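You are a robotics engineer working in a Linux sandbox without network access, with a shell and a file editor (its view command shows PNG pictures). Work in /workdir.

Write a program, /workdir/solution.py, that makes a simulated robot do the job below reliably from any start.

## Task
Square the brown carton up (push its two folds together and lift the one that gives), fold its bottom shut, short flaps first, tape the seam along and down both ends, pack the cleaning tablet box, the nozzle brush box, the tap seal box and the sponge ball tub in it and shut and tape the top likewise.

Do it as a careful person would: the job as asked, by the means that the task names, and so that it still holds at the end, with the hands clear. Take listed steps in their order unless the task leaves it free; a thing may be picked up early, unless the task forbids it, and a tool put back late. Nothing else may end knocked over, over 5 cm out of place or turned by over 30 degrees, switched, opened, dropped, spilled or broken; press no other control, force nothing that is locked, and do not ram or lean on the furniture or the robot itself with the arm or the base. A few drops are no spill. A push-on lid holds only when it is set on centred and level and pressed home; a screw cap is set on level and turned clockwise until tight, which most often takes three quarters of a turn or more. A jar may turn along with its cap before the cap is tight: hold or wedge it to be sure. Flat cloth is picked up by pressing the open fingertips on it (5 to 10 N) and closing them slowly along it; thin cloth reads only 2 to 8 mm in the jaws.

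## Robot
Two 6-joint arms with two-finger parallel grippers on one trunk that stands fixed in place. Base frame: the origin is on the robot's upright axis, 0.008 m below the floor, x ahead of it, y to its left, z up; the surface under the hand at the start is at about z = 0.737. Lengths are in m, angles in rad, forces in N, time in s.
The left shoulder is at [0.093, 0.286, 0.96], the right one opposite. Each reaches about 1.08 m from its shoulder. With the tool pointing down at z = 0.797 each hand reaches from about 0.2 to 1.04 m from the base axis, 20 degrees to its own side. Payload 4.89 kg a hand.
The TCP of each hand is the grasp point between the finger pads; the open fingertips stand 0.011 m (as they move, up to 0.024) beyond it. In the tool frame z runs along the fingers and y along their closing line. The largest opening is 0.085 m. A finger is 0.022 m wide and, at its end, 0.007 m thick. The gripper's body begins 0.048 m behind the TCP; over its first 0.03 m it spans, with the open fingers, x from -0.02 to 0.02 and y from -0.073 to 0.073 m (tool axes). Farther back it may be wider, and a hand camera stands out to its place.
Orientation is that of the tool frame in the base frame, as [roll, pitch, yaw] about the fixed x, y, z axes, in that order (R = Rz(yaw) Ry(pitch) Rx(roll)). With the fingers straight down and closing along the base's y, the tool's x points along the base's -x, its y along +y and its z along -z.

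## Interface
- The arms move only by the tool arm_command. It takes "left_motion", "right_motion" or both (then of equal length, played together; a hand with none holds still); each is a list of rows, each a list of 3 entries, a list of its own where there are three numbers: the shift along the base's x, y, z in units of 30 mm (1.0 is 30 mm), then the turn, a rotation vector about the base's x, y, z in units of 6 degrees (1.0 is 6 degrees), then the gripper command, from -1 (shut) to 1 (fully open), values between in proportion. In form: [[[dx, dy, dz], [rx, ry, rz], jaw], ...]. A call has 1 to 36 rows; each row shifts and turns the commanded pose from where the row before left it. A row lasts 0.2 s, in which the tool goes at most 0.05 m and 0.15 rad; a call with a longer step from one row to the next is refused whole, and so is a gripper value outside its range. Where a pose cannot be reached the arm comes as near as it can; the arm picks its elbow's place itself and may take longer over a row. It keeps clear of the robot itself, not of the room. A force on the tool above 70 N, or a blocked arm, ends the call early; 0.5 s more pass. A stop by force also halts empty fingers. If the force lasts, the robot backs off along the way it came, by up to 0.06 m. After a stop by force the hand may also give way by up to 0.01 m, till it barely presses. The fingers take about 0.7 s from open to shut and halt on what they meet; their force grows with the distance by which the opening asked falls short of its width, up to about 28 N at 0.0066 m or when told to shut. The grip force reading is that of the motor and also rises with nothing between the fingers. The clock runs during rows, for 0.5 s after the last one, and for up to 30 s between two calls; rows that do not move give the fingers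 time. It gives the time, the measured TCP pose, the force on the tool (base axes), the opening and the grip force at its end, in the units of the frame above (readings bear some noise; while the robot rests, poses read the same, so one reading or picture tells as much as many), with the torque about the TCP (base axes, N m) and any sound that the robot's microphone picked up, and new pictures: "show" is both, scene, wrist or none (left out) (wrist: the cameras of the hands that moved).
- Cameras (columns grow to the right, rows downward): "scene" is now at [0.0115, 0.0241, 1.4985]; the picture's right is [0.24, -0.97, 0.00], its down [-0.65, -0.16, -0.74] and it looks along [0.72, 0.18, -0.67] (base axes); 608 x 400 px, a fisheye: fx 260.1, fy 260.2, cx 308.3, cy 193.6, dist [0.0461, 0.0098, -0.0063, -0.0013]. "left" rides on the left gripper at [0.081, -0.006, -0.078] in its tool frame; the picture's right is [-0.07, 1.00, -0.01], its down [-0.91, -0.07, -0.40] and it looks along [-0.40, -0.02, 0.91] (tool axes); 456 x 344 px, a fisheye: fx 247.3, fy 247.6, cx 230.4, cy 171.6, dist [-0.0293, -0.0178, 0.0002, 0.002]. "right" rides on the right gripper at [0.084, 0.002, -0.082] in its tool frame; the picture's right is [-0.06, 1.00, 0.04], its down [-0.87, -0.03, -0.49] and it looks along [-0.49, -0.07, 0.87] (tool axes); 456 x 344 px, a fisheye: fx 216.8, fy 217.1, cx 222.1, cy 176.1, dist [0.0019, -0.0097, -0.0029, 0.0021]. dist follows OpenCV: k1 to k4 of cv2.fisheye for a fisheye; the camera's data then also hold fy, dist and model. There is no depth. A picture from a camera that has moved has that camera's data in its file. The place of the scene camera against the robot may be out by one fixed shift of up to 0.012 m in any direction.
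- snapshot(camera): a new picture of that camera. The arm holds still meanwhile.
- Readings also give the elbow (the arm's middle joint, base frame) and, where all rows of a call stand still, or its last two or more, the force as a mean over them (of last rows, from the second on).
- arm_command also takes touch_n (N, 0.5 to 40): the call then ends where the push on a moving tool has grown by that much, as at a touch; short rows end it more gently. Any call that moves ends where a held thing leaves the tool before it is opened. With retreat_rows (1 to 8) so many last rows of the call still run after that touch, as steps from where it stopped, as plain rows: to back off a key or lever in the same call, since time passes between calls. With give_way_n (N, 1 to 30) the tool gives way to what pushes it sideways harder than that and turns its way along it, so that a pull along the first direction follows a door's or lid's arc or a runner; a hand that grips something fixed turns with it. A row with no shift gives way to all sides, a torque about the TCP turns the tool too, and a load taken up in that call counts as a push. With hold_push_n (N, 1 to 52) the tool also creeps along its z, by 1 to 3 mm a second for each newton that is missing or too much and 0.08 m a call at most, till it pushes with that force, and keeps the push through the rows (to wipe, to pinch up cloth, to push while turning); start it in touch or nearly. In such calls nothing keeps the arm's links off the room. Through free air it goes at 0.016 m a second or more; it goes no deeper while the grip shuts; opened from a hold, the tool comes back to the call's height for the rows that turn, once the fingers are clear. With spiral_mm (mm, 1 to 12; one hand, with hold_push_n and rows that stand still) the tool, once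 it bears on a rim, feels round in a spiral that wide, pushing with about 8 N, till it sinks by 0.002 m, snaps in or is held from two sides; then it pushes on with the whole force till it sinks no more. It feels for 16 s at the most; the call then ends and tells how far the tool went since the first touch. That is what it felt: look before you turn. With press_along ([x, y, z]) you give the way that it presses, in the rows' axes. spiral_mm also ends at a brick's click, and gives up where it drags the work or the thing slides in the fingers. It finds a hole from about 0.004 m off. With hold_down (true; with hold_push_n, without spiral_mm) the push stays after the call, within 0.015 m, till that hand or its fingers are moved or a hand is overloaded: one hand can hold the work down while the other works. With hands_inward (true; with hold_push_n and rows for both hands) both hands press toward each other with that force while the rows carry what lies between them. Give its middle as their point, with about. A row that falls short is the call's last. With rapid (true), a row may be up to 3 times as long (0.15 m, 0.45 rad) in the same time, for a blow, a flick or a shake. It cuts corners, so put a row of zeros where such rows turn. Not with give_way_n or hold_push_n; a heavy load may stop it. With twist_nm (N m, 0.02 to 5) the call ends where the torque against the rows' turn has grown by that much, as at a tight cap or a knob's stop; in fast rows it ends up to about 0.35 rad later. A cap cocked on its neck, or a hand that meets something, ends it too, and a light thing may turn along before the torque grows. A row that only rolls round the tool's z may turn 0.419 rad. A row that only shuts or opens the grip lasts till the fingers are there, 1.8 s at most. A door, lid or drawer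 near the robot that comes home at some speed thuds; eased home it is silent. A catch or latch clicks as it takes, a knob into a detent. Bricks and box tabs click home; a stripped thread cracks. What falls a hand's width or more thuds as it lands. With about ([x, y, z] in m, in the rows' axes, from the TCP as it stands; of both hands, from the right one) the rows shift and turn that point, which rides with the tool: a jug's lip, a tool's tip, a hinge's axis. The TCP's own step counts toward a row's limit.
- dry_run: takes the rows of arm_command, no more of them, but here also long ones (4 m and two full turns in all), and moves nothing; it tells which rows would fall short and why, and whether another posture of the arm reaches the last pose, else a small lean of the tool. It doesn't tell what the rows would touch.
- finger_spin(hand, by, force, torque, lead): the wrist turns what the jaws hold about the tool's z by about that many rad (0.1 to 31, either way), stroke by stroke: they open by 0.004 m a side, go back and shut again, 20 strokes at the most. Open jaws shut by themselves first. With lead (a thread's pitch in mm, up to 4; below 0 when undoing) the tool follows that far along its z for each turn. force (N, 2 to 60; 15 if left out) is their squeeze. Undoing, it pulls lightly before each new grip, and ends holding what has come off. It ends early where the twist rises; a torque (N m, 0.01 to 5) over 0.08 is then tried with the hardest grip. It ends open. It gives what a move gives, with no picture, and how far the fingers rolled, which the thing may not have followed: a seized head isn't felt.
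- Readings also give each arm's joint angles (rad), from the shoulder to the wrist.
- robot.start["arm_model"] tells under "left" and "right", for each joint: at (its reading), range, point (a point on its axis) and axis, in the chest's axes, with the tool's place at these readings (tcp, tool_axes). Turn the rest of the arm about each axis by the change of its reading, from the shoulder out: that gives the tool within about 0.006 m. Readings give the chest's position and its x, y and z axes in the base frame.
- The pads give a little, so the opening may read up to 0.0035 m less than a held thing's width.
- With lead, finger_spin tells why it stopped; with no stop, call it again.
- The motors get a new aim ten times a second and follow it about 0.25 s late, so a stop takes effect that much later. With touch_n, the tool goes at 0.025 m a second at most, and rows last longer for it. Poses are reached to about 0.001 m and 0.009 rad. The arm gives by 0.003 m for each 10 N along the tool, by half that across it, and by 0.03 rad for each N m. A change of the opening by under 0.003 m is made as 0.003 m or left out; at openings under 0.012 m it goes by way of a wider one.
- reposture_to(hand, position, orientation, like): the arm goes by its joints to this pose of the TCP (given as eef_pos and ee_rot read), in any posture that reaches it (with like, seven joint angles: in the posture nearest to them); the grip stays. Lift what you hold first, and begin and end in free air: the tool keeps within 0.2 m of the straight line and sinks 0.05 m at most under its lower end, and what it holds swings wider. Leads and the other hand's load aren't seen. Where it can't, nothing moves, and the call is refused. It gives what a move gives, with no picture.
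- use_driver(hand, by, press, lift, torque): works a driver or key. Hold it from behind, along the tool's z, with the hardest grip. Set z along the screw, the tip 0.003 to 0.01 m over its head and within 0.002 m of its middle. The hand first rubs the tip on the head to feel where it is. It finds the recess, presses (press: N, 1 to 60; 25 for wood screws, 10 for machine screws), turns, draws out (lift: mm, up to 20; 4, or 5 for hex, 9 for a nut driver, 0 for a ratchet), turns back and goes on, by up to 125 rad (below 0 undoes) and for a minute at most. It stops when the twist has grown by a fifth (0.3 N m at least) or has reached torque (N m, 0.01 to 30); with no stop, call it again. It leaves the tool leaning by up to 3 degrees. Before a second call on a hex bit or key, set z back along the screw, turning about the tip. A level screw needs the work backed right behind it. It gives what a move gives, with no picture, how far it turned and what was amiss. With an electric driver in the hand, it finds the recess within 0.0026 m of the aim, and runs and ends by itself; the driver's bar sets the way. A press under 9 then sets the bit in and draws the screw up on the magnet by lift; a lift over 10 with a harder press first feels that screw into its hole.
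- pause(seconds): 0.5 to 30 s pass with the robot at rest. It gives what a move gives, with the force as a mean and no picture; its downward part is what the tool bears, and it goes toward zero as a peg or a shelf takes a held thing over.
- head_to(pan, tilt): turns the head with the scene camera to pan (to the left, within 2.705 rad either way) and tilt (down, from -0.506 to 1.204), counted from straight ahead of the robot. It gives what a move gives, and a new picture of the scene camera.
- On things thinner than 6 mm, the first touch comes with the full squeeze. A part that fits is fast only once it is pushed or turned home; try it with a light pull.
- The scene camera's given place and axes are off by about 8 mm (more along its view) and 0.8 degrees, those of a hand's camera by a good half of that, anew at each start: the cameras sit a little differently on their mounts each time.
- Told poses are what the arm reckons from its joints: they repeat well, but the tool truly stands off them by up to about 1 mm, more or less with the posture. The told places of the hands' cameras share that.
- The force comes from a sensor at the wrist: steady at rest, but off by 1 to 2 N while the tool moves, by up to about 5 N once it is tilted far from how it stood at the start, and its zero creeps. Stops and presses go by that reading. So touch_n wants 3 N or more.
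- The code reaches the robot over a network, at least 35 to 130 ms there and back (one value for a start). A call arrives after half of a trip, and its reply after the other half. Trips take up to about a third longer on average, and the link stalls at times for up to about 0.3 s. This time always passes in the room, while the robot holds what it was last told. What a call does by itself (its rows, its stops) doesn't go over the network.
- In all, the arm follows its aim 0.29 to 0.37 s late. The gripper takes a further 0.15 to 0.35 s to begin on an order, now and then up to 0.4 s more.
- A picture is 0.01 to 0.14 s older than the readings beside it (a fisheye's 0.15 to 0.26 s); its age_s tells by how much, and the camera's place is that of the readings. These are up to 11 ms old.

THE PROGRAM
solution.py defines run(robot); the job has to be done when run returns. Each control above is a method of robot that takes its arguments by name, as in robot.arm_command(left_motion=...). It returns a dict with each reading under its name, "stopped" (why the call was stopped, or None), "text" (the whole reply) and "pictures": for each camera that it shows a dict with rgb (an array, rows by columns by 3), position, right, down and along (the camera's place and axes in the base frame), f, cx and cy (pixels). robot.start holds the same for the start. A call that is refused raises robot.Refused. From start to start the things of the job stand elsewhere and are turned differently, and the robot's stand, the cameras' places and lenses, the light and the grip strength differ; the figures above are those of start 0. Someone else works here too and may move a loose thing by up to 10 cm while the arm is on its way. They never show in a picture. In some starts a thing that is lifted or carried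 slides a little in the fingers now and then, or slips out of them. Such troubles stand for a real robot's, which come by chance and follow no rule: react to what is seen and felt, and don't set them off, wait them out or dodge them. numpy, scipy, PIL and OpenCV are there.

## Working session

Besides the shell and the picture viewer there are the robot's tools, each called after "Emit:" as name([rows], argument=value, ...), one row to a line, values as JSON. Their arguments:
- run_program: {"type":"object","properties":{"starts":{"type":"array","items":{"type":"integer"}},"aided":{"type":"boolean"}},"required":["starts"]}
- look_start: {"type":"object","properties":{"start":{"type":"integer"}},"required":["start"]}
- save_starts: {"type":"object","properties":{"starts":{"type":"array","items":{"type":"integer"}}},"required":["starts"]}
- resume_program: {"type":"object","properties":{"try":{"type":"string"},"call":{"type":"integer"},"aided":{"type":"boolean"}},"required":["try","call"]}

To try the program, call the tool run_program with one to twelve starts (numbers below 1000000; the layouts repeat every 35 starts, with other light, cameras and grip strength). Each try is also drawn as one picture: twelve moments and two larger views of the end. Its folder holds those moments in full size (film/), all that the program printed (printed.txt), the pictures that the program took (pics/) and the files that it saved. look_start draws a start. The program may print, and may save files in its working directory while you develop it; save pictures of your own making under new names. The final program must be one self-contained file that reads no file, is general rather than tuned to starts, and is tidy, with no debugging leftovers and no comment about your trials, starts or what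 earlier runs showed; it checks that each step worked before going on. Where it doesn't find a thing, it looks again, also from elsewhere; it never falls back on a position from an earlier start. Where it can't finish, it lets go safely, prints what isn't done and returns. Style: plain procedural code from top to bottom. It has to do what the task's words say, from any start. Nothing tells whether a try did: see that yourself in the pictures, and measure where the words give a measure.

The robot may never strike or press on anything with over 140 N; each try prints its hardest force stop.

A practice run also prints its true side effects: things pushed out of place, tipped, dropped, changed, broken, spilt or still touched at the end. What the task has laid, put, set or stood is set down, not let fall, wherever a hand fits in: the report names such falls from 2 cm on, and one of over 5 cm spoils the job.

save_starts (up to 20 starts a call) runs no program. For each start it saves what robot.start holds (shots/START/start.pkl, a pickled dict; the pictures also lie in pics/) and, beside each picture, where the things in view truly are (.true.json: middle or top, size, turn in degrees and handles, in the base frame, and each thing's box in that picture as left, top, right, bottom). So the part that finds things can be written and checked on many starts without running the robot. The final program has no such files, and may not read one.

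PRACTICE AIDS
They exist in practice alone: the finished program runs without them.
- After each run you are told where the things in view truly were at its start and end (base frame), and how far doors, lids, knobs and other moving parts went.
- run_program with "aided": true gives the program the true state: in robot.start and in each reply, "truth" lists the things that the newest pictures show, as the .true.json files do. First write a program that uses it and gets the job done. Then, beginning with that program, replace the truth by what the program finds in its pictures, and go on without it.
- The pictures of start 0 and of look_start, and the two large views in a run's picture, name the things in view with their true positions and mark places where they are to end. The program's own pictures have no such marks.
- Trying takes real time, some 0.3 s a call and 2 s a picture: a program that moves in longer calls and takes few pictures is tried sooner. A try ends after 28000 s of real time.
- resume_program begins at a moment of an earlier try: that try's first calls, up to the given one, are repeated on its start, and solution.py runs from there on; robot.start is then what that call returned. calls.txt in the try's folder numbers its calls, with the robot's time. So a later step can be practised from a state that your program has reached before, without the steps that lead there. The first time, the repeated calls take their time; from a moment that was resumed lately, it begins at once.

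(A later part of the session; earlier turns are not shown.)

View /workdir/dev/m0.png

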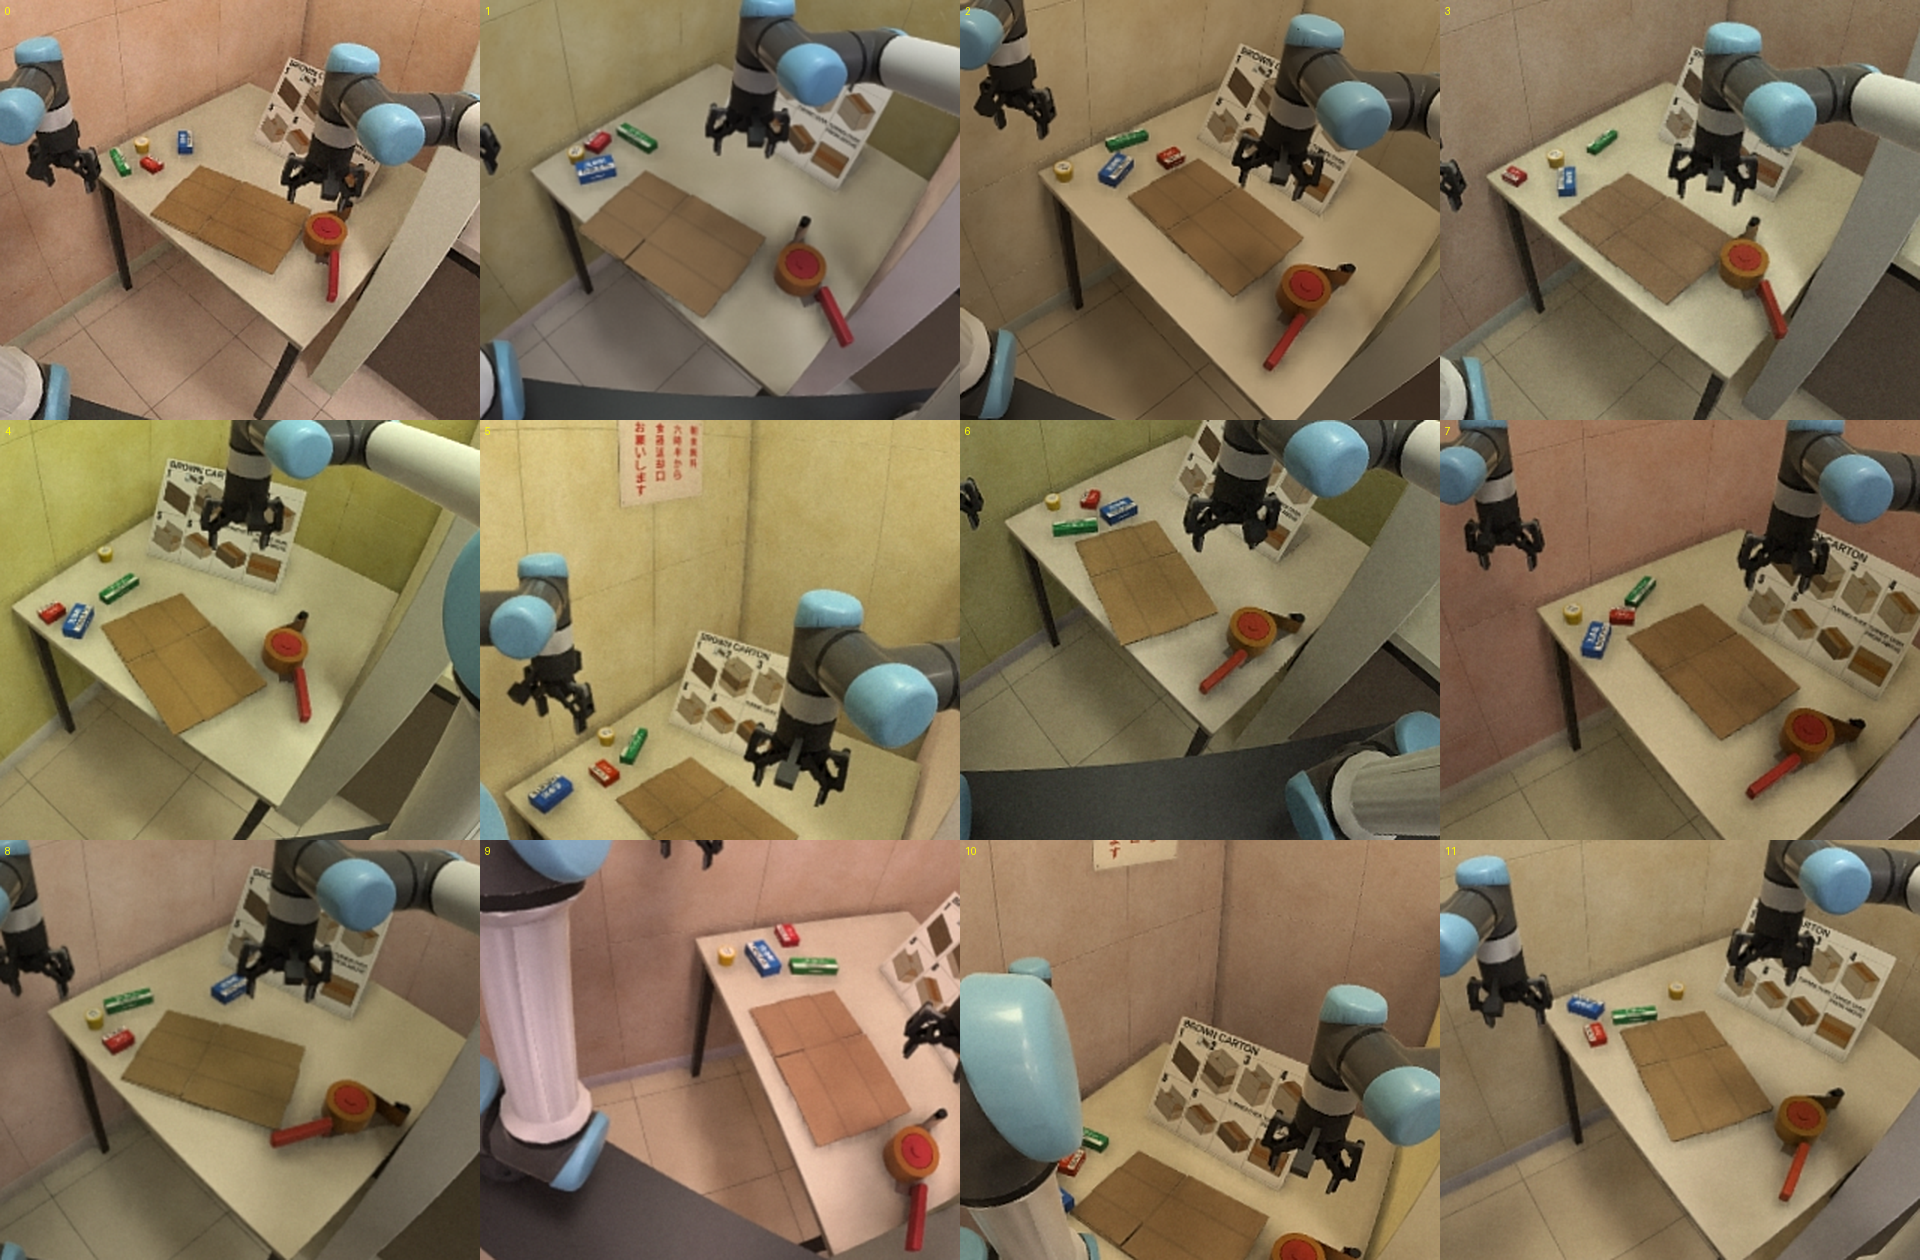

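View /workdir/dev/m1.png

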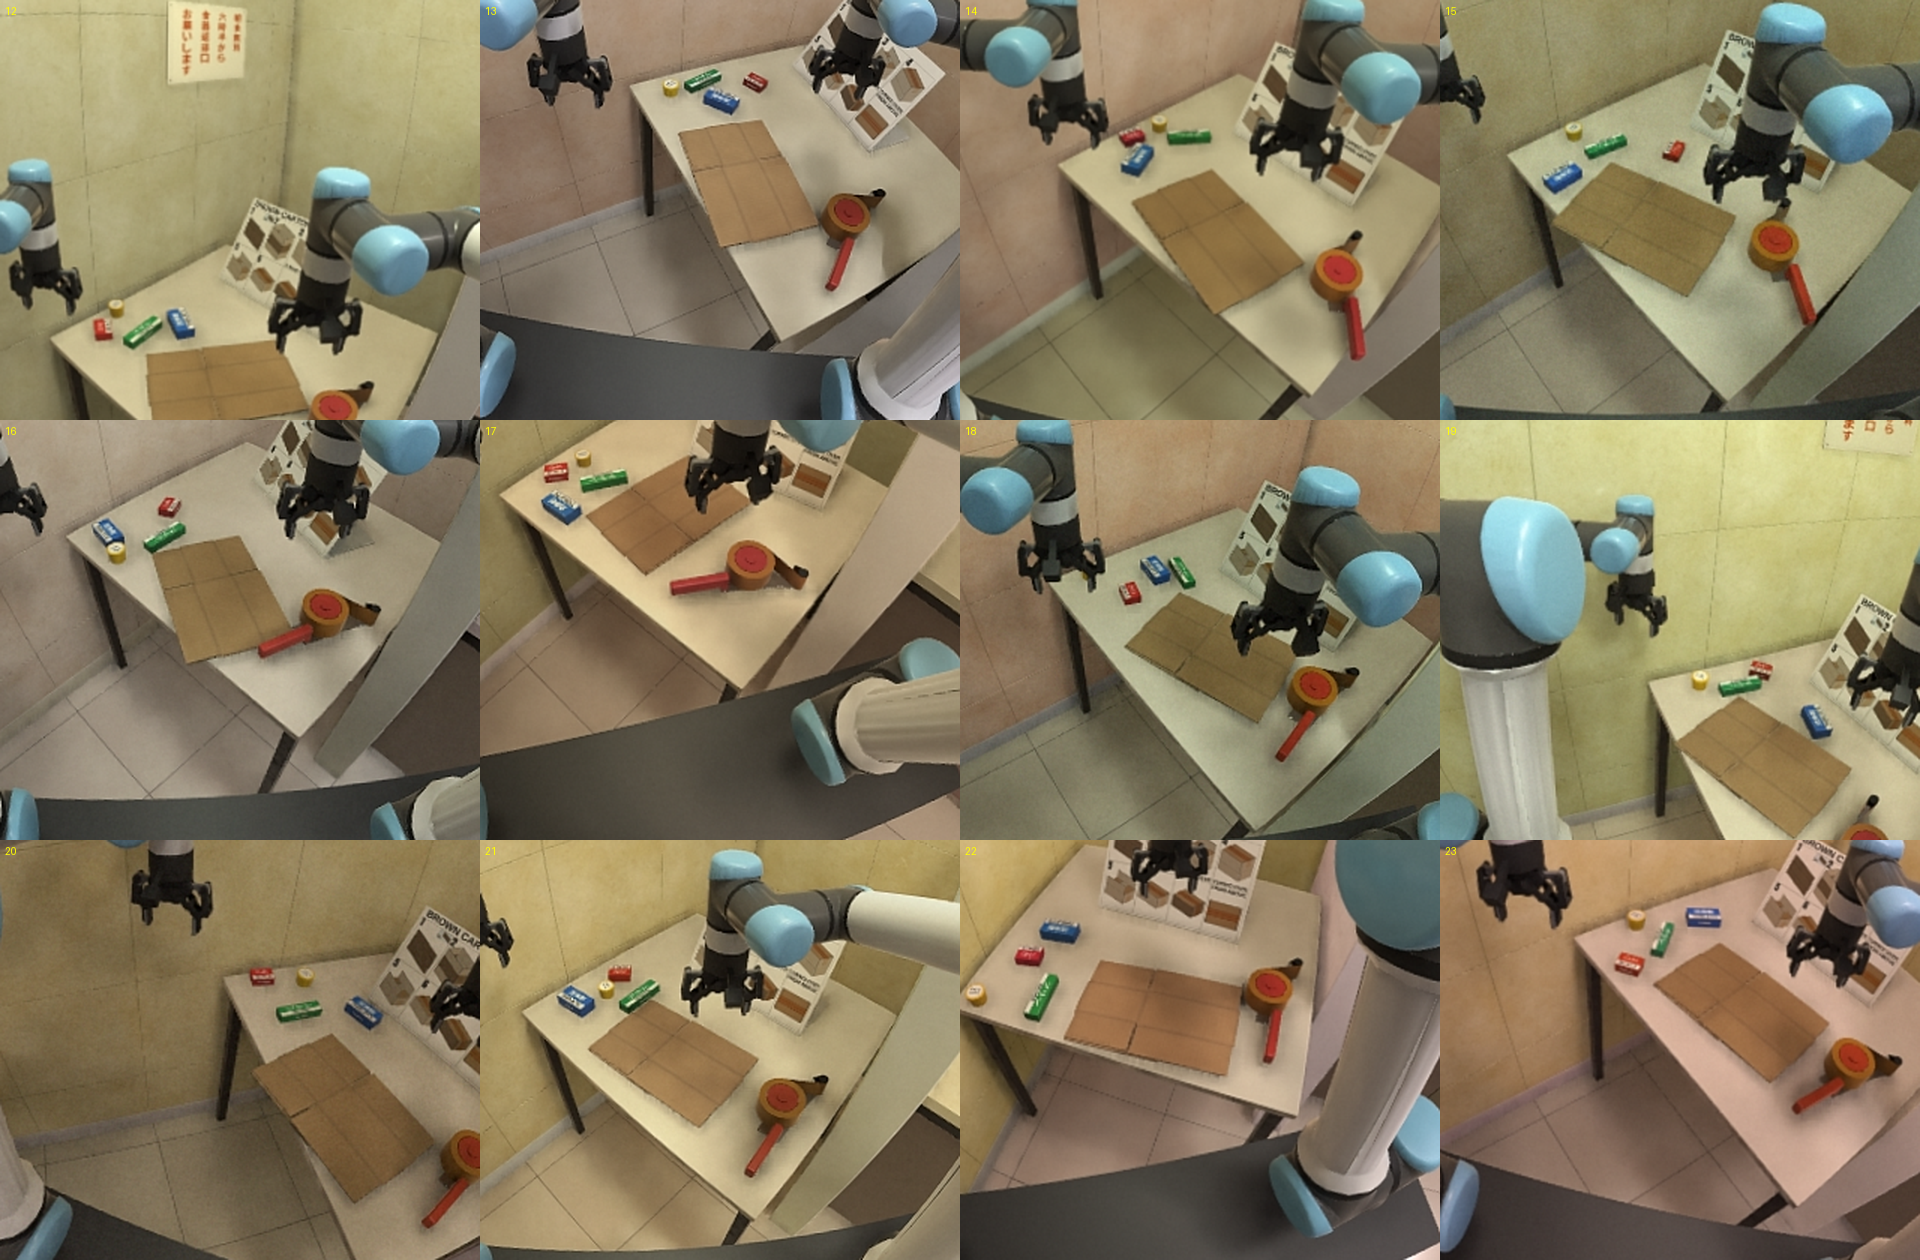

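```bash
cd /workdir; python3 - <<'E'
import json,pickle,numpy as np
for s in [0,1,17,27]:
    T={}
    for c in ['scene','left','right']:
        for t in json.load(open(f'/workdir/shots/{s}/pics/000_{c}.true.json'))['things']: T[t['name']]=t
    print(s)
    for n,t in T.items():
        if 'carton' in n: print('  ',{k:v for k,v in t.items() if k not in('box','moves','shut_open')})
E
python3 -c "
import sys, pkgutil
print([m.name for m in pkgutil.iter_modules() if 'site-packages' in str(m.module_finder)])
import cv2, scipy, numpy; print(cv2.__version__, scipy.__version__, numpy.__version__)"; which gcc g++ cc
```

```text
0
   {'name': 'brown carton inside', 'top': [0.724, 0.173, 0.816], 'size': [0.208, 0.138], 'yaw': -110.0}
   {'name': 'brown carton right bottom flap', 'centre': [0.623, 0.013, 0.742], 'handles': [[0.603, 0.045, 0.741]], 'axis': [0.34, 0.94, -0.03], 'pivot': [0.659, 0.0, 0.742], 'now': -0.0}
   {'name': 'brown carton back bottom flap', 'centre': [0.631, 0.047, 0.748], 'handles': [[0.591, 0.024, 0.748]], 'axis': [-0.34, -0.94, 0.0], 'pivot': [0.667, 0.034, 0.748], 'now': 0.0}
   {'name': 'brown carton back wall', 'centre': [0.715, 0.017, 0.748], 'axis': [-0.94, 0.34, 0.0], 'pivot': [0.677, -0.087, 0.746], 'now': 178.0}
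   {'name': 'brown carton left bottom flap', 'centre': [0.698, 0.219, 0.746], 'handles': [[0.662, 0.207, 0.747]], 'axis': [-0.34, -0.94, 0.03], 'pivot': [0.734, 0.206, 0.746], 'now': 0.0}
   {'name': 'brown carton back top flap', 'centre': [0.798, -0.014, 0.748], 'handles': [[0.826, -0.024, 0.748]], 'axis': [0.34, 0.94, 0.0], 'pivot': [0.762, -0.001, 0.748], 'now': 0.0}
   {'name': 'brown carton front bottom flap', 'centre': [0.683, 0.188, 0.739], 'handles': [[0.667, 0.232, 0.739]], 'axis': [0.34, 0.94, 0.0], 'pivot': [0.718, 0.175, 0.739], 'now': 0.0}
   {'name': 'brown carton left wall', 'centre': [0.778, 0.19, 0.746], 'axis': [-0.94, 0.34, 0.0], 'pivot': [0.752, 0.12, 0.747], 'now': 2.0}
1
   {'name': 'brown carton inside', 'top': [0.545, 0.128, 0.81], 'size': [0.208, 0.138], 'yaw': -125.0}
   {'name': 'brown carton back top flap', 'centre': [0.57, -0.071, 0.743], 'handles': [[0.594, -0.088, 0.743]], 'axis': [0.57, 0.82, 0.0], 'pivot': [0.538, -0.049, 0.743], 'now': 0.0}
   {'name': 'brown carton back wall', 'centre': [0.496, -0.02, 0.743], 'axis': [-0.82, 0.57, 0.0], 'pivot': [0.434, -0.111, 0.741], 'now': 178.0}
   {'name': 'brown carton back bottom flap', 'centre': [0.423, 0.03, 0.743], 'handles': [[0.379, 0.018, 0.743]], 'axis': [-0.57, -0.82, 0.0], 'pivot': [0.455, 0.008, 0.743], 'now': 0.0}
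   {'name': 'brown carton front top flap', 'centre': [0.655, 0.053, 0.734], 'handles': [[0.679, 0.036, 0.734]], 'axis': [-0.57, -0.82, 0.0], 'pivot': [0.623, 0.074, 0.734], 'now': 0.0}
   {'name': 'brown carton left top flap', 'centre': [0.671, 0.084, 0.74], 'handles': [[0.696, 0.067, 0.74]], 'axis': [0.57, 0.82, -0.03], 'pivot': [0.64, 0.105, 0.74], 'now': 0.0}
   {'name': 'brown carton left wall', 'centre': [0.602, 0.132, 0.74], 'axis': [-0.82, 0.57, 0.0], 'pivot': [0.559, 0.07, 0.741], 'now': 2.0}
   {'name': 'brown carton front bottom flap', 'centre': [0.508, 0.153, 0.734], 'handles': [[0.504, 0.2, 0.734]], 'axis': [0.57, 0.82, 0.0], 'pivot': [0.54, 0.132, 0.734], 'now': 0.0}
   {'name': 'brown carton left bottom flap', 'centre': [0.532, 0.18, 0.74], 'handles': [[0.493, 0.177, 0.741]], 'axis': [-0.57, -0.82, 0.03], 'pivot': [0.563, 0.158, 0.74], 'now': 0.0}
17
   {'name': 'brown carton', 'centre': [0.674, -0.139, 0.73], 'size': [0.22, 0.101, 0.004], 'yaw': -64.0, 'tilt': 0, 'foot_top_z': [0.728, 0.732]}
   {'name': 'brown carton inside', 'top': [0.634, -0.158, 0.807], 'size': [0.208, 0.138], 'yaw': -64.0}
   {'name': 'brown carton left bottom flap', 'centre': [0.582, -0.144, 0.736], 'handles': [[0.566, -0.179, 0.737]], 'axis': [0.44, -0.9, 0.03], 'pivot': [0.616, -0.128, 0.736], 'now': 0.0}
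   {'name': 'brown carton front bottom flap', 'centre': [0.594, -0.178, 0.73], 'handles': [[0.551, -0.159, 0.73]], 'axis': [-0.44, 0.9, 0.0], 'pivot': [0.628, -0.161, 0.73], 'now': 0.0}
   {'name': 'brown carton back bottom flap', 'centre': [0.66, -0.312, 0.739], 'handles': [[0.649, -0.357, 0.739]], 'axis': [0.44, -0.9, 0.0], 'pivot': [0.694, -0.295, 0.739], 'now': 0.0}
   {'name': 'brown carton left wall', 'centre': [0.658, -0.107, 0.736], 'axis': [-0.9, -0.44, 0.0], 'pivot': [0.691, -0.174, 0.737], 'now': 2.0}
   {'name': 'brown carton back wall', 'centre': [0.74, -0.273, 0.739], 'axis': [-0.9, -0.44, 0.0], 'pivot': [0.788, -0.372, 0.737], 'now': 178.0}
27
   {'name': 'brown carton', 'centre': [0.578, -0.053, 0.725], 'size': [0.22, 0.101, 0.004], 'yaw': -44.0, 'tilt': 0, 'foot_top_z': [0.724, 0.727]}
   {'name': 'brown carton inside', 'top': [0.547, -0.086, 0.802], 'size': [0.208, 0.138], 'yaw': -44.0}
   {'name': 'brown carton back bottom flap', 'centre': [0.624, -0.221, 0.735], 'handles': [[0.629, -0.268, 0.735]], 'axis': [0.72, -0.69, 0.0], 'pivot': [0.651, -0.194, 0.735], 'now': 0.0}
   {'name': 'brown carton back wall', 'centre': [0.686, -0.158, 0.735], 'axis': [-0.69, -0.72, 0.0], 'pivot': [0.765, -0.234, 0.733], 'now': 178.0}
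   {'name': 'brown carton front bottom flap', 'centre': [0.516, -0.117, 0.725], 'handles': [[0.47, -0.114, 0.725]], 'axis': [-0.72, 0.69, 0.0], 'pivot': [0.543, -0.09, 0.725], 'now': 0.0}
   {'name': 'brown carton left bottom flap', 'centre': [0.494, -0.09, 0.732], 'handles': [[0.49, -0.128, 0.733]], 'axis': [0.72, -0.69, 0.03], 'pivot': [0.52, -0.063, 0.732], 'now': 0.0}
   {'name': 'brown carton back top flap', 'centre': [0.748, -0.094, 0.735], 'handles': [[0.768, -0.072, 0.735]], 'axis': [-0.72, 0.69, 0.0], 'pivot': [0.721, -0.121, 0.735], 'now': 0.0}
   {'name': 'brown carton left wall', 'centre': [0.553, -0.029, 0.732], 'axis': [-0.69, -0.72, 0.0], 'pivot': [0.607, -0.081, 0.733], 'now': 2.0}
   {'name': 'brown carton front top flap', 'centre': [0.64, 0.01, 0.725], 'handles': [[0.66, 0.032, 0.725]], 'axis': [0.72, -0.69, 0.0], 'pivot': [0.613, -0.017, 0.725], 'now': 0.0}
   {'name': 'brown carton left top flap', 'centre': [0.612, 0.032, 0.732], 'handles': [[0.632, 0.053, 0.732]], 'axis': [-0.72, 0.69, -0.03], 'pivot': [0.585, 0.005, 0.732], 'now': 0.0}
['OpenGL', 'PIL', 'absl', 'etils', 'fsspec', 'glfw', 'importlib_resources', 'mujoco', 'numpy', 'scipy', 'typing_extensions', 'zipp']
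4.12.0 1.16.1 2.3.5which: no gcc in (/usr/local/sbin:/usr/local/bin:/usr/sbin:/usr/bin:/sbin:/bin)
which: no g++ in (/usr/local/sbin:/usr/local/bin:/usr/sbin:/usr/bin:/sbin:/bin)
which: no cc in (/usr/local/sbin:/usr/local/bin:/usr/sbin:/usr/bin:/sbin:/bin)
```

```bash
cd /workdir; cat > dev/lib0.py <<'E'
import numpy as np, math, json, pickle, time
from scipy.spatial.transform import Rotation as Rot
import cv2
A=np.array
S={}
def unit(v):
    v=A(v,float); return v/np.linalg.norm(v)
def frame(z,x):
    z=unit(z); x=A(x,float); x=unit(x-z*(x@z)); return np.column_stack([x,np.cross(z,x),z])
def init(robot):
    S['r']=robot; S['last']=robot.start; S['truth']={}
    S['jaw']={h:float(np.clip(robot.start[h+'_gripper_width']/0.085*2-1,-1,1)) for h in('left','right')}
    take(robot.start)
def take(r):
    if 'left_eef_pos' in r: S['last']=r
    t=r.get('truth')
    if t:
        for x in (t['things'] if isinstance(t,dict) else t): S['truth'][x['name']]=x
    return r
def pose(h):
    r=S['last']; return A(r[h+'_eef_pos'],float), Rot.from_euler('xyz',r[h+'_ee_rot']).as_matrix()
def go(h,p=None,R=None,jaw=None,v=0.04,w=0.13,**kw):
    p0,R0=pose(h)
    p=p0 if p is None else A(p,float); R=R0 if R is None else R
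    if jaw is not None: S['jaw'][h]=jaw
    rv=Rot.from_matrix(R@R0.T).as_rotvec()
    n=max(1,math.ceil(np.linalg.norm(p-p0)/v),math.ceil(np.linalg.norm(rv)/w))
    rows=[[list((p-p0)/n/0.03),list(np.degrees(rv)/n/6),S['jaw'][h]]]*n
    for i in range(0,n,36):
        r=take(S['r'].arm_command(**{h+'_motion':rows[i:i+36]},**kw))
        if r['stopped']: print('STOP',r['stopped']); break
    p1,R1=pose(h)
    print('go',h,np.round(p,3),'err',np.round(p1-p,4),'F',r[h+'_wrist_force'],'t',r['clock'])
    return r
CAM={'left':(A([0.081,-0.006,-0.078]),A([-0.40,-0.02,0.91])),'right':(A([0.084,0.002,-0.082]),A([-0.49,-0.07,0.87]))}
def look(h,target,dirn,dist,xhint):
    c,a=CAM[h]
    Rc=frame(a,[1,0,0]); Rw=frame(dirn,xhint); R=Rw@Rc.T
    p=A(target)-unit(dirn)*dist-R@c
    go(h,p,R)
    return take(S['r'].snapshot(camera=h))
E
cat dev/lib0.py - > solution.py <<'E'
def run(robot):
    init(robot)
    print([k for k in dir(robot) if not k.startswith('_')])
    print(robot.start.keys())
    r=go('right',[0.55,-0.09,1.05]); print(r['text']); print({k:v for k,v in r.items() if k not in('text','truth')})
    r=look('right',[1.0,-0.15,0.85],[0.75,-0.35,-0.55],0.33,[0,0,-1]); print(r['text'],r.keys())
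    look('right',[0.68,-0.17,0.766],[0,0,-1],0.26,[-1,0,0])
    look('right',[0.76,-0.18,0.766],[0,0,-1],0.2,[-1,0,0])
    look('right',[0.76,-0.18,0.766],[0,-0.6,-1],0.22,[-1,0,0])
    look('right',[0.76,-0.18,0.766],[0,0.35,-1],0.22,[-1,0,0])
    look('right',[0.58,-0.18,0.766],[0,0,-1],0.2,[-1,0,0])
    look('right',[0.74,0.08,0.745],[0,0,-1],0.3,[-1,0,0])
    go('right',[0.35,-0.2,1.1],frame([0,0,-1],[-1,0,0]))
    r=robot.head_to(pan=-0.1,tilt=0.75); print(r['text'])
    r=robot.dry_run(right_motion=[[[30,0,0],[0,0,0],1]]); print(r)
E
```

```text
(no output)
```

Emit:
run_program(starts=[0], aided=true)

```text
start 0: the program ran to its end; ended at 16 s after 18 calls; force stops 0; side effects: none; picture: runs/004_start0/film.png
truly, at the start (base frame, m): cleaning tablet box middle [1.011, 0.286, 0.753], turned 15.0 degrees; brown carton inside top [0.724, 0.173, 0.816], turned -110.0 degrees; nozzle brush box middle [0.868, 0.459, 0.75], turned 39.0 degrees; tap seal box middle [0.88, 0.358, 0.75], turned 59.0 degrees; sponge ball tub middle [0.955, 0.416, 0.757], turned 86.0 degrees; red tape gun middle [0.659, -0.168, 0.766], turned -2.0 degrees; brown carton right bottom flap middle [0.623, 0.013, 0.742], turned to -0.0 degrees (shut 90.0, open 0.0); brown carton back bottom flap middle [0.631, 0.047, 0.748], turned to 0.0 degrees (shut 90.0, open 0.0); brown carton back wall middle [0.715, 0.017, 0.748], turned to 178.0 degrees (shut 90.0, open 0.0); brown carton left bottom flap middle [0.698, 0.219, 0.746], turned to 0.0 degrees (shut 90.0, open 0.0); brown carton back top flap middle [0.798, -0.014, 0.748], turned to 0.0 degrees (shut 90.0, open 0.0); brown carton front bottom flap middle [0.683, 0.188, 0.739], turned to 0.0 degrees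 (shut 90.0, open 0.0); brown carton left wall middle [0.778, 0.19, 0.746], turned to 2.0 degrees (shut 90.0, open 0.0)
truly, at the end (base frame, m): cleaning tablet box middle [1.011, 0.286, 0.753], turned 15.0 degrees; brown carton inside top [0.724, 0.173, 0.816], turned -110.0 degrees; nozzle brush box middle [0.868, 0.459, 0.75], turned 39.0 degrees; tap seal box middle [0.88, 0.358, 0.75], turned 59.0 degrees; sponge ball tub middle [0.955, 0.416, 0.757], turned 86.0 degrees; red tape gun middle [0.659, -0.168, 0.766], turned -2.0 degrees; brown carton back wall middle [0.715, 0.017, 0.748], turned to 178.0 degrees (shut 90.0, open 0.0); brown carton back top flap middle [0.798, -0.014, 0.748], turned to 0.0 degrees (shut 90.0, open 0.0); brown carton right bottom flap middle [0.623, 0.013, 0.742], turned to -0.0 degrees (shut 90.0, open 0.0); brown carton back bottom flap middle [0.631, 0.047, 0.748], turned to 0.0 degrees (shut 90.0, open 0.0); brown carton front top flap middle [0.85, 0.127, 0.739], turned to 0.0 degrees (shut 90.0, open 0.0); brown carton front bottom flap middle [0.683, 0.188, 0.739], turned to 0.0 degrees (shut 90.0, open 0.0); brown carton left wall middle [0.778, 0.19, 0.746], turned to 2.0 degrees (shut 90.0, open 0.0); brown carton left top flap middle [0.858, 0.161, 0.746], turned to 0.0 degrees (shut 90.0, open 0.0); brown carton left bottom flap middle [0.698, 0.219, 0.746], turned to 0.0 degrees (shut 90.0, open 0.0); carton leaflet middle [1.058, -0.151, 0.87], turned -125.0 degrees
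truly, parts that move: brown carton right bottom flap turns from 90 (shut) to 0 (open) degrees: -0 at the start, -0 to -0 on the way, -0 at the end; brown carton back bottom flap turns from 90 (shut) to 0 (open) degrees: 0 at the start, 0 to 0 on the way, 0 at the end; brown carton back wall turns from 90 (shut) to 0 (open) degrees: 178 at the start, 178 to 178 on the way, 178 at the end; brown carton left bottom flap turns from 90 (shut) to 0 (open) degrees: 0 at the start, 0 to 0 on the way, 0 at the end; brown carton back top flap turns from 90 (shut) to 0 (open) degrees: 0 at the start, 0 to 0 on the way, 0 at the end; brown carton front bottom flap turns from 90 (shut) to 0 (open) degrees: 0 at the start, 0 to 0 on the way, 0 at the end; brown carton left wall turns from 90 (shut) to 0 (open) degrees: 2 at the start, 2 to 2 on the way, 2 at the end; brown carton left top flap turns from 90 (shut) to 0 (open) degrees: 0 at the start, 0 to 0 on the way, 0 at the end
'tilt': 0, 'foot_top_z': [0.737, 0.762]}, {'name': 'sponge ball tub', 'centre': [0.955, 0.416, 0.757], 'size': [0.051, 0.051, 0.038], 'yaw': 86.0, 'tilt': 0, 'foot_top_z': [0.737, 0.776]}, {'name': 'red tape gun', 'centre': [0.659, -0.168, 0.766], 'size': [0.307, 0.125, 0.058], 'yaw': -2.0, 'tilt': 0, 'foot_top_z': [0.737, 0.795], 'handles': [[0.565, -0.182, 0.766]]}, {'name': 'brown carton back wall', 'centre': [0.715, 0.017, 0.748], 'moves': 'turns', 'axis': [-0.94, 0.34, 0.0], 'pivot': [0.677, -0.087, 0.746], 'now': 178.0, 'shut_open': [90.0, 0.0]}, {'name': 'brown carton back top flap', 'centre': [0.798, -0.014, 0.748], 'handles': [[0.826, -0.024, 0.748]], 'moves': 'turns', 'axis': [0.34, 0.94, 0.0], 'pivot': [0.762, -0.001, 0.748], 'now': 0.0, 'shut_open': [90.0, 0.0]}, {'name': 'brown carton right bottom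 flap', 'centre': [0.623, 0.013, 0.742], 'handles': [[0.603, 0.045, 0.741]], 'moves': 'turns', 'axis': [0.34, 0.94, -0.03], 'pivot': [0.659, 0.0, 0.742], 'now': -0.0, 'shut_open': [90.0, 0.0]}, {'name': 'brown carton back bottom flap', 'centre': [0.631, 0.047, 0.748], 'handles': [[0.591, 0.024, 0.748]], 'moves': 'turns', 'axis': [-0.34, -0.94, 0.0], 'pivot': [0.667, 0.034, 0.748], 'now': 0.0, 'shut_open': [90.0, 0.0]}, {'name': 'brown carton front top flap', 'centre': [0.85, 0.127, 0.739], 'handles': [[0.877, 0.117, 0.739]], 'moves': 'turns', 'axis': [-0.34, -0.94, 0.0], 'pivot': [0.814, 0.14, 0.739], 'now': 0.0, 'shut_open': [90.0, 0.0]}, {'name': 'brown carton front bottom flap', 'centre': [0.683, 0.188, 0.739], 'handles': [[0.667, 0.232, 0.739]], 'moves': 'turns', 'axis': [0.34, 0.94, 0.0], 'pivot': [0.718, 0.175, 0.739], 'now': 0.0, 'shut_open': [90.0, 0.0]}, {'name': 'brown carton left wall', 'centre': [0.778, 0.19, 0.746], 'moves': 'turns', 'axis': [-0.94, 0.34, 0.0], 'pivot': [0.752, 0.12, 0.747], 'now': 2.0, 'shut_open': [90.0, 0.0]}, {'name': 'brown carton left top flap', 'centre': [0.858, 0.161, 0.746], 'handles': [[0.886, 0.151, 0.746]], 'moves': 'turns', 'axis': [0.34, 0.94, -0.03], 'pivot': [0.822, 0.174, 0.746], 'now': 0.0, 'shut_open': [90.0, 0.0]}, {'name': 'brown carton left bottom flap', 'centre': [0.698, 0.219, 0.746], 'handles': [[0.662, 0.207, 0.747]], 'moves': 'turns', 'axis': [-0.34, -0.94, 0.03], 'pivot': [0.734, 0.206, 0.746], 'now': 0.0, 'shut_open': [90.0, 0.0]}, {'name': 'carton leaflet', 'centre': [1.058, -0.151, 0.87], 'size': [0.42, 0.193, 0.265], 'yaw': -125.0, 'tilt': 0, 'foot_top_z': [0.737, 1.003]}], 'pictures': {}}
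```

```bash
cd /workdir; ls -R runs/004_start0; cut -c1-700 runs/004_start0/printed.txt; cut -c1-200 runs/004_start0/calls.txt; cat > dev/pics.py <<'E'
import sys,glob
from PIL import Image, ImageDraw
# usage: pics.py out cols scale files...
out,cols,sc=sys.argv[1],int(sys.argv[2]),float(sys.argv[3]); fs=sys.argv[4:]
ims=[Image.open(f).convert('RGB') for f in fs]
w=int(max(i.width for i in ims)*sc); h=int(max(i.height for i in ims)*sc)
M=Image.new('RGB',(cols*w,((len(ims)+cols-1)//cols)*h))
for k,(i,f) in enumerate(zip(ims,fs)):
    i=i.resize((int(i.width*sc),int(i.height*sc)),Image.LANCZOS); ImageDraw.Draw(i).text((4,4),f.replace('runs/',''),fill='yellow')
    M.paste(i,((k%cols)*w,(k//cols)*h))
M.save(out)
E
python3 dev/pics.py dev/v.png 2 2 $(ls runs/004_start0/pics/*right.png | grep -v 000_ | head -4)
```

```text
runs/004_start0:
calls.txt
film
film.png
pics
printed.txt
solution.py

runs/004_start0/film:
00_0s.png
01_0s.png
02_7s.png
03_7s.png
04_7s.png
05_12s.png
06_12s.png
07_16s.png
08_16s.png
09_16s.png
10_16s.png
11_16s.png

runs/004_start0/pics:
000_left.json
000_left.png
000_right.json
000_right.png
000_scene.json
000_scene.png
003_right.json
003_right.png
005_right.json
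005_right.png
008_right.json
008_right.png
010_right.json
010_right.png
012_right.json
012_right.png
014_right.json
014_right.png
017_right.json
017_right.png
019_scene.json
019_scene.png
['Refused', 'start']
dict_keys(['stopped', 'text', 'clock', 'left_eef_pos', 'left_ee_rot', 'left_wrist_force', 'left_ft_torque', 'left_gripper_width', 'left_finger_force', 'left_joint angles', 'left_elbow', 'right_eef_pos', 'right_ee_rot', 'right_wrist_force', 'right_ft_torque', 'right_gripper_width', 'right_finger_force', 'right_joint angles', 'right_elbow', 'chest position', 'chest axes', 'head pan, tilt', 'truth', 'pictures', 'arm_model'])
go right [ 0.55 -0.09  1.05] err [-0.0001 -0.0003  0.    ] F [0.2, 0.8, -0.1] t 1.1
clock: 1.1
left_eef_pos: [0.5008, 0.3914, 0.9929]
left_ee_rot: [3.142, 0.0, -3.141]
left_wrist_force: [-0.2, -0.1, -0.1]
left_ft_torque: [0.01, -0.03, 0.0]
left_gripper_width: 0.0852
left_finger_force: 0.1
left_joint angles: [-0.244, -0.099, 0.0, 2.058, 1.958, 1.571, -0.244]
left_elbow: [0.0199, 0.4029, 1.383]
right_eef_pos: [0.5499, -0.0903, 1.05]
right_ee_rot: [3.14, 0.0, 3.142]
right_wrist_force: [0.2, 0.8, -0.1]
right_ft_torque: [-0.12, 0.02, 0.0]
right_gripper_width: 0.0852
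right_finger_force: 0.1
right_joint angles: [0.363, 0.218, 0.0, 1.566, 1.784, 1.569, 0.363]
right_elbow: [0.1429, -0.381, 1.375]
right joints allow a turn about the tool's z of: [2.618, -3.316]
chest position: [0.0001, 0.0, 0.9602]
chest axes: [[1.0, 0.0, -0.0001], [0.0, 1.0, 0.0], [0.0001, 0.0, 1.0]]
head pan, tilt: [0.243, 0.731]
{'stopped': None, 'clock': 1.1, 'left_eef_pos': [0.5008, 0.3914, 0.9929], 'left_ee_rot': [3.142, 0.0, -3.141], 'left_wrist_force': [-0.2, -0.1, -0.1], 'left_ft_torque': [0.01, -0.03, 0.0], 'left_gripper_width': 0.0852, 'left_finger_force': 0.1, 'left_joint angles': [-0.244, -0.099, 0.0, 2.058, 1.958, 1.571, -0.244], 'left_elbow': [0.0199, 0.4029, 1.383], 'right_eef_pos': [0.5499, -0.0903, 1.05], 'right_ee_rot': [3.14, 0.0, 3.142], 'right_wrist_force': [0.2, 0.8, -0.1], 'right_ft_torque': [-0.12, 0.02, 0.0], 'right_gripper_width': 0.0852, 'right_finger_force': 0.1, 'right_joint angles': [0.363, 0.218, 0.0, 1.566, 1.784, 1.569, 0.363], 'right_elbow': [0.1429, -0.381, 1.375], "right joints allo
go right [ 0.854 -0.077  0.998] err [ 0.0003  0.0006 -0.0002] F [-0.3, 1.3, 0.8] t 3.3
taken dict_keys(['stopped', 'text', 'taken', 'truth', 'pictures'])
STOP stopped in row 3 (right hand): the arm was blocked (forearm on something outside); the commanded pose is now the measured one
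go right [ 0.713 -0.165  0.913] err [0.1235 0.0803 0.0735] F [0.0, 1.0, 0.3] t 4.6
STOP stopped in row 3 (right hand): the arm was blocked (forearm on something outside); the commanded pose is now the measured one
go right [ 0.793 -0.175  0.853] err [0.042  0.1033 0.1249] F [0.4, 1.7, 0.2] t 6.5
go right [ 0.793 -0.121  0.856] err [0.0108 0.0128 0.0341] F [0.5, -0.3, -0.4] t 8.6
STOP stopped in row 3 (right hand): the arm was blocked; the commanded pose is now the measured one
go right [ 0.793 -0.211  0.869] err [0.0079 0.0958 0.0173] F [1.0, -0.6, -0.7] t 9.8
STOP stopped in row 2 (right hand): the arm was blocked; the commanded pose is now the measured one
go right [ 0.613 -0.175  0.853] err [0.1811 0.0602 0.0286] F [0.6, -0.1, -0.2] t 10.8
go right [0.773 0.085 0.932] err [ 0.0165 -0.1661 -0.0423] F [0.0, -0.6, 0.1] t 12.0
STOP stopped in row 5 (right hand): the arm was blocked; the commanded pose is now the measured one
go right [ 0.35 -0.2   1.1 ] err [ 0.3522  0.1075 -0.1667] F [0.2, -0.2, -0.1] t 14.6
clock: 15.9
left_eef_pos: [0.5003, 0.3913, 0.9933]
left_ee_rot: [3.142, 0.0, -3.141]
left_wrist_force: [-0.1, 0.1, 0.1]
left_ft_torque: [-0.01, -0.01, -0.01]
left_gripper_width: 0.0852
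left_finger_force: 0.1
left_joint angles: [-0.244, -0.101, 0.0, 2.058, 1.958, 1.571, -0.244]
left_elbow: [0.0202, 0.4029, 1.383]
right_eef_pos: [0.702, -0.0925, 0.9332]
right_ee_rot: [-2.969, -0.258, 3.009]
right_wrist_force: [0.2, -0.1, -0.3]
right_ft_torque: [0.01, 0.0, -0.01]
right_gripper_width: 0.0852
right_finger_force: 0.0
right_joint angles: [0.302, 0.789, 0.0, 0.951, 1.433, 1.621, 0.419]
right_elbow: [0.346, -0.3241, 1.2599]
chest position: [0.0, 0.0, 0.9602]
chest axes: [[1.0, 0.0, 0.0], [0.0, 1.0, 0.0], [0.0, 0.0, 1.0]]
head pan, tilt: [-0.099, 0.752]
hardest press of base, trunk or arm so far: 59 N
stops so far: 5
{'stopped': None, 'text': 'right hand would fall short: row 1 (row 1: joint 3 at its end (1 is at the shoulder); short by 0.795 m and 0.0 rad; no clear posture reaches the last pose from here)', 'right hand would fall short': 'row 1 (row 1: joint 3 at its end (1 is at the shoulder); short by 0.795 m and 0.0 rad; no clear posture reaches the last pose from here)', 'truth': [{'name': 'cleaning tablet box', 'centre': [1.011, 0.286, 0.753], 'size': [0.091, 0.049, 0.03], 'yaw': 15.0, 'tilt': 0, 'foot_top_z': [0.737, 0.768]}, {'name': 'brown carton inside', 'top': [0.724, 0.173, 0.816], 'size': [0.208, 0.138], 'yaw': -110.0}, {'name': 'nozzle brush box', 'centre': [0.868, 0.459, 0.75], 'size': [0.
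1 1.1 s arm_command
2 3.3 s arm_command
3 3.4 s snapshot
4 4.6 s arm_command
5 4.7 s snapshot
6 6.5 s arm_command
7 6.6 s snapshot
8 8.6 s arm_command
9 8.7 s snapshot
10 9.8 s arm_command
11 9.9 s snapshot
12 10.8 s arm_command
13 10.9 s snapshot
14 12.0 s arm_command
15 12.1 s snapshot
16 14.6 s arm_command
17 15.9 s head_to
18 16.0 s dry_run
```

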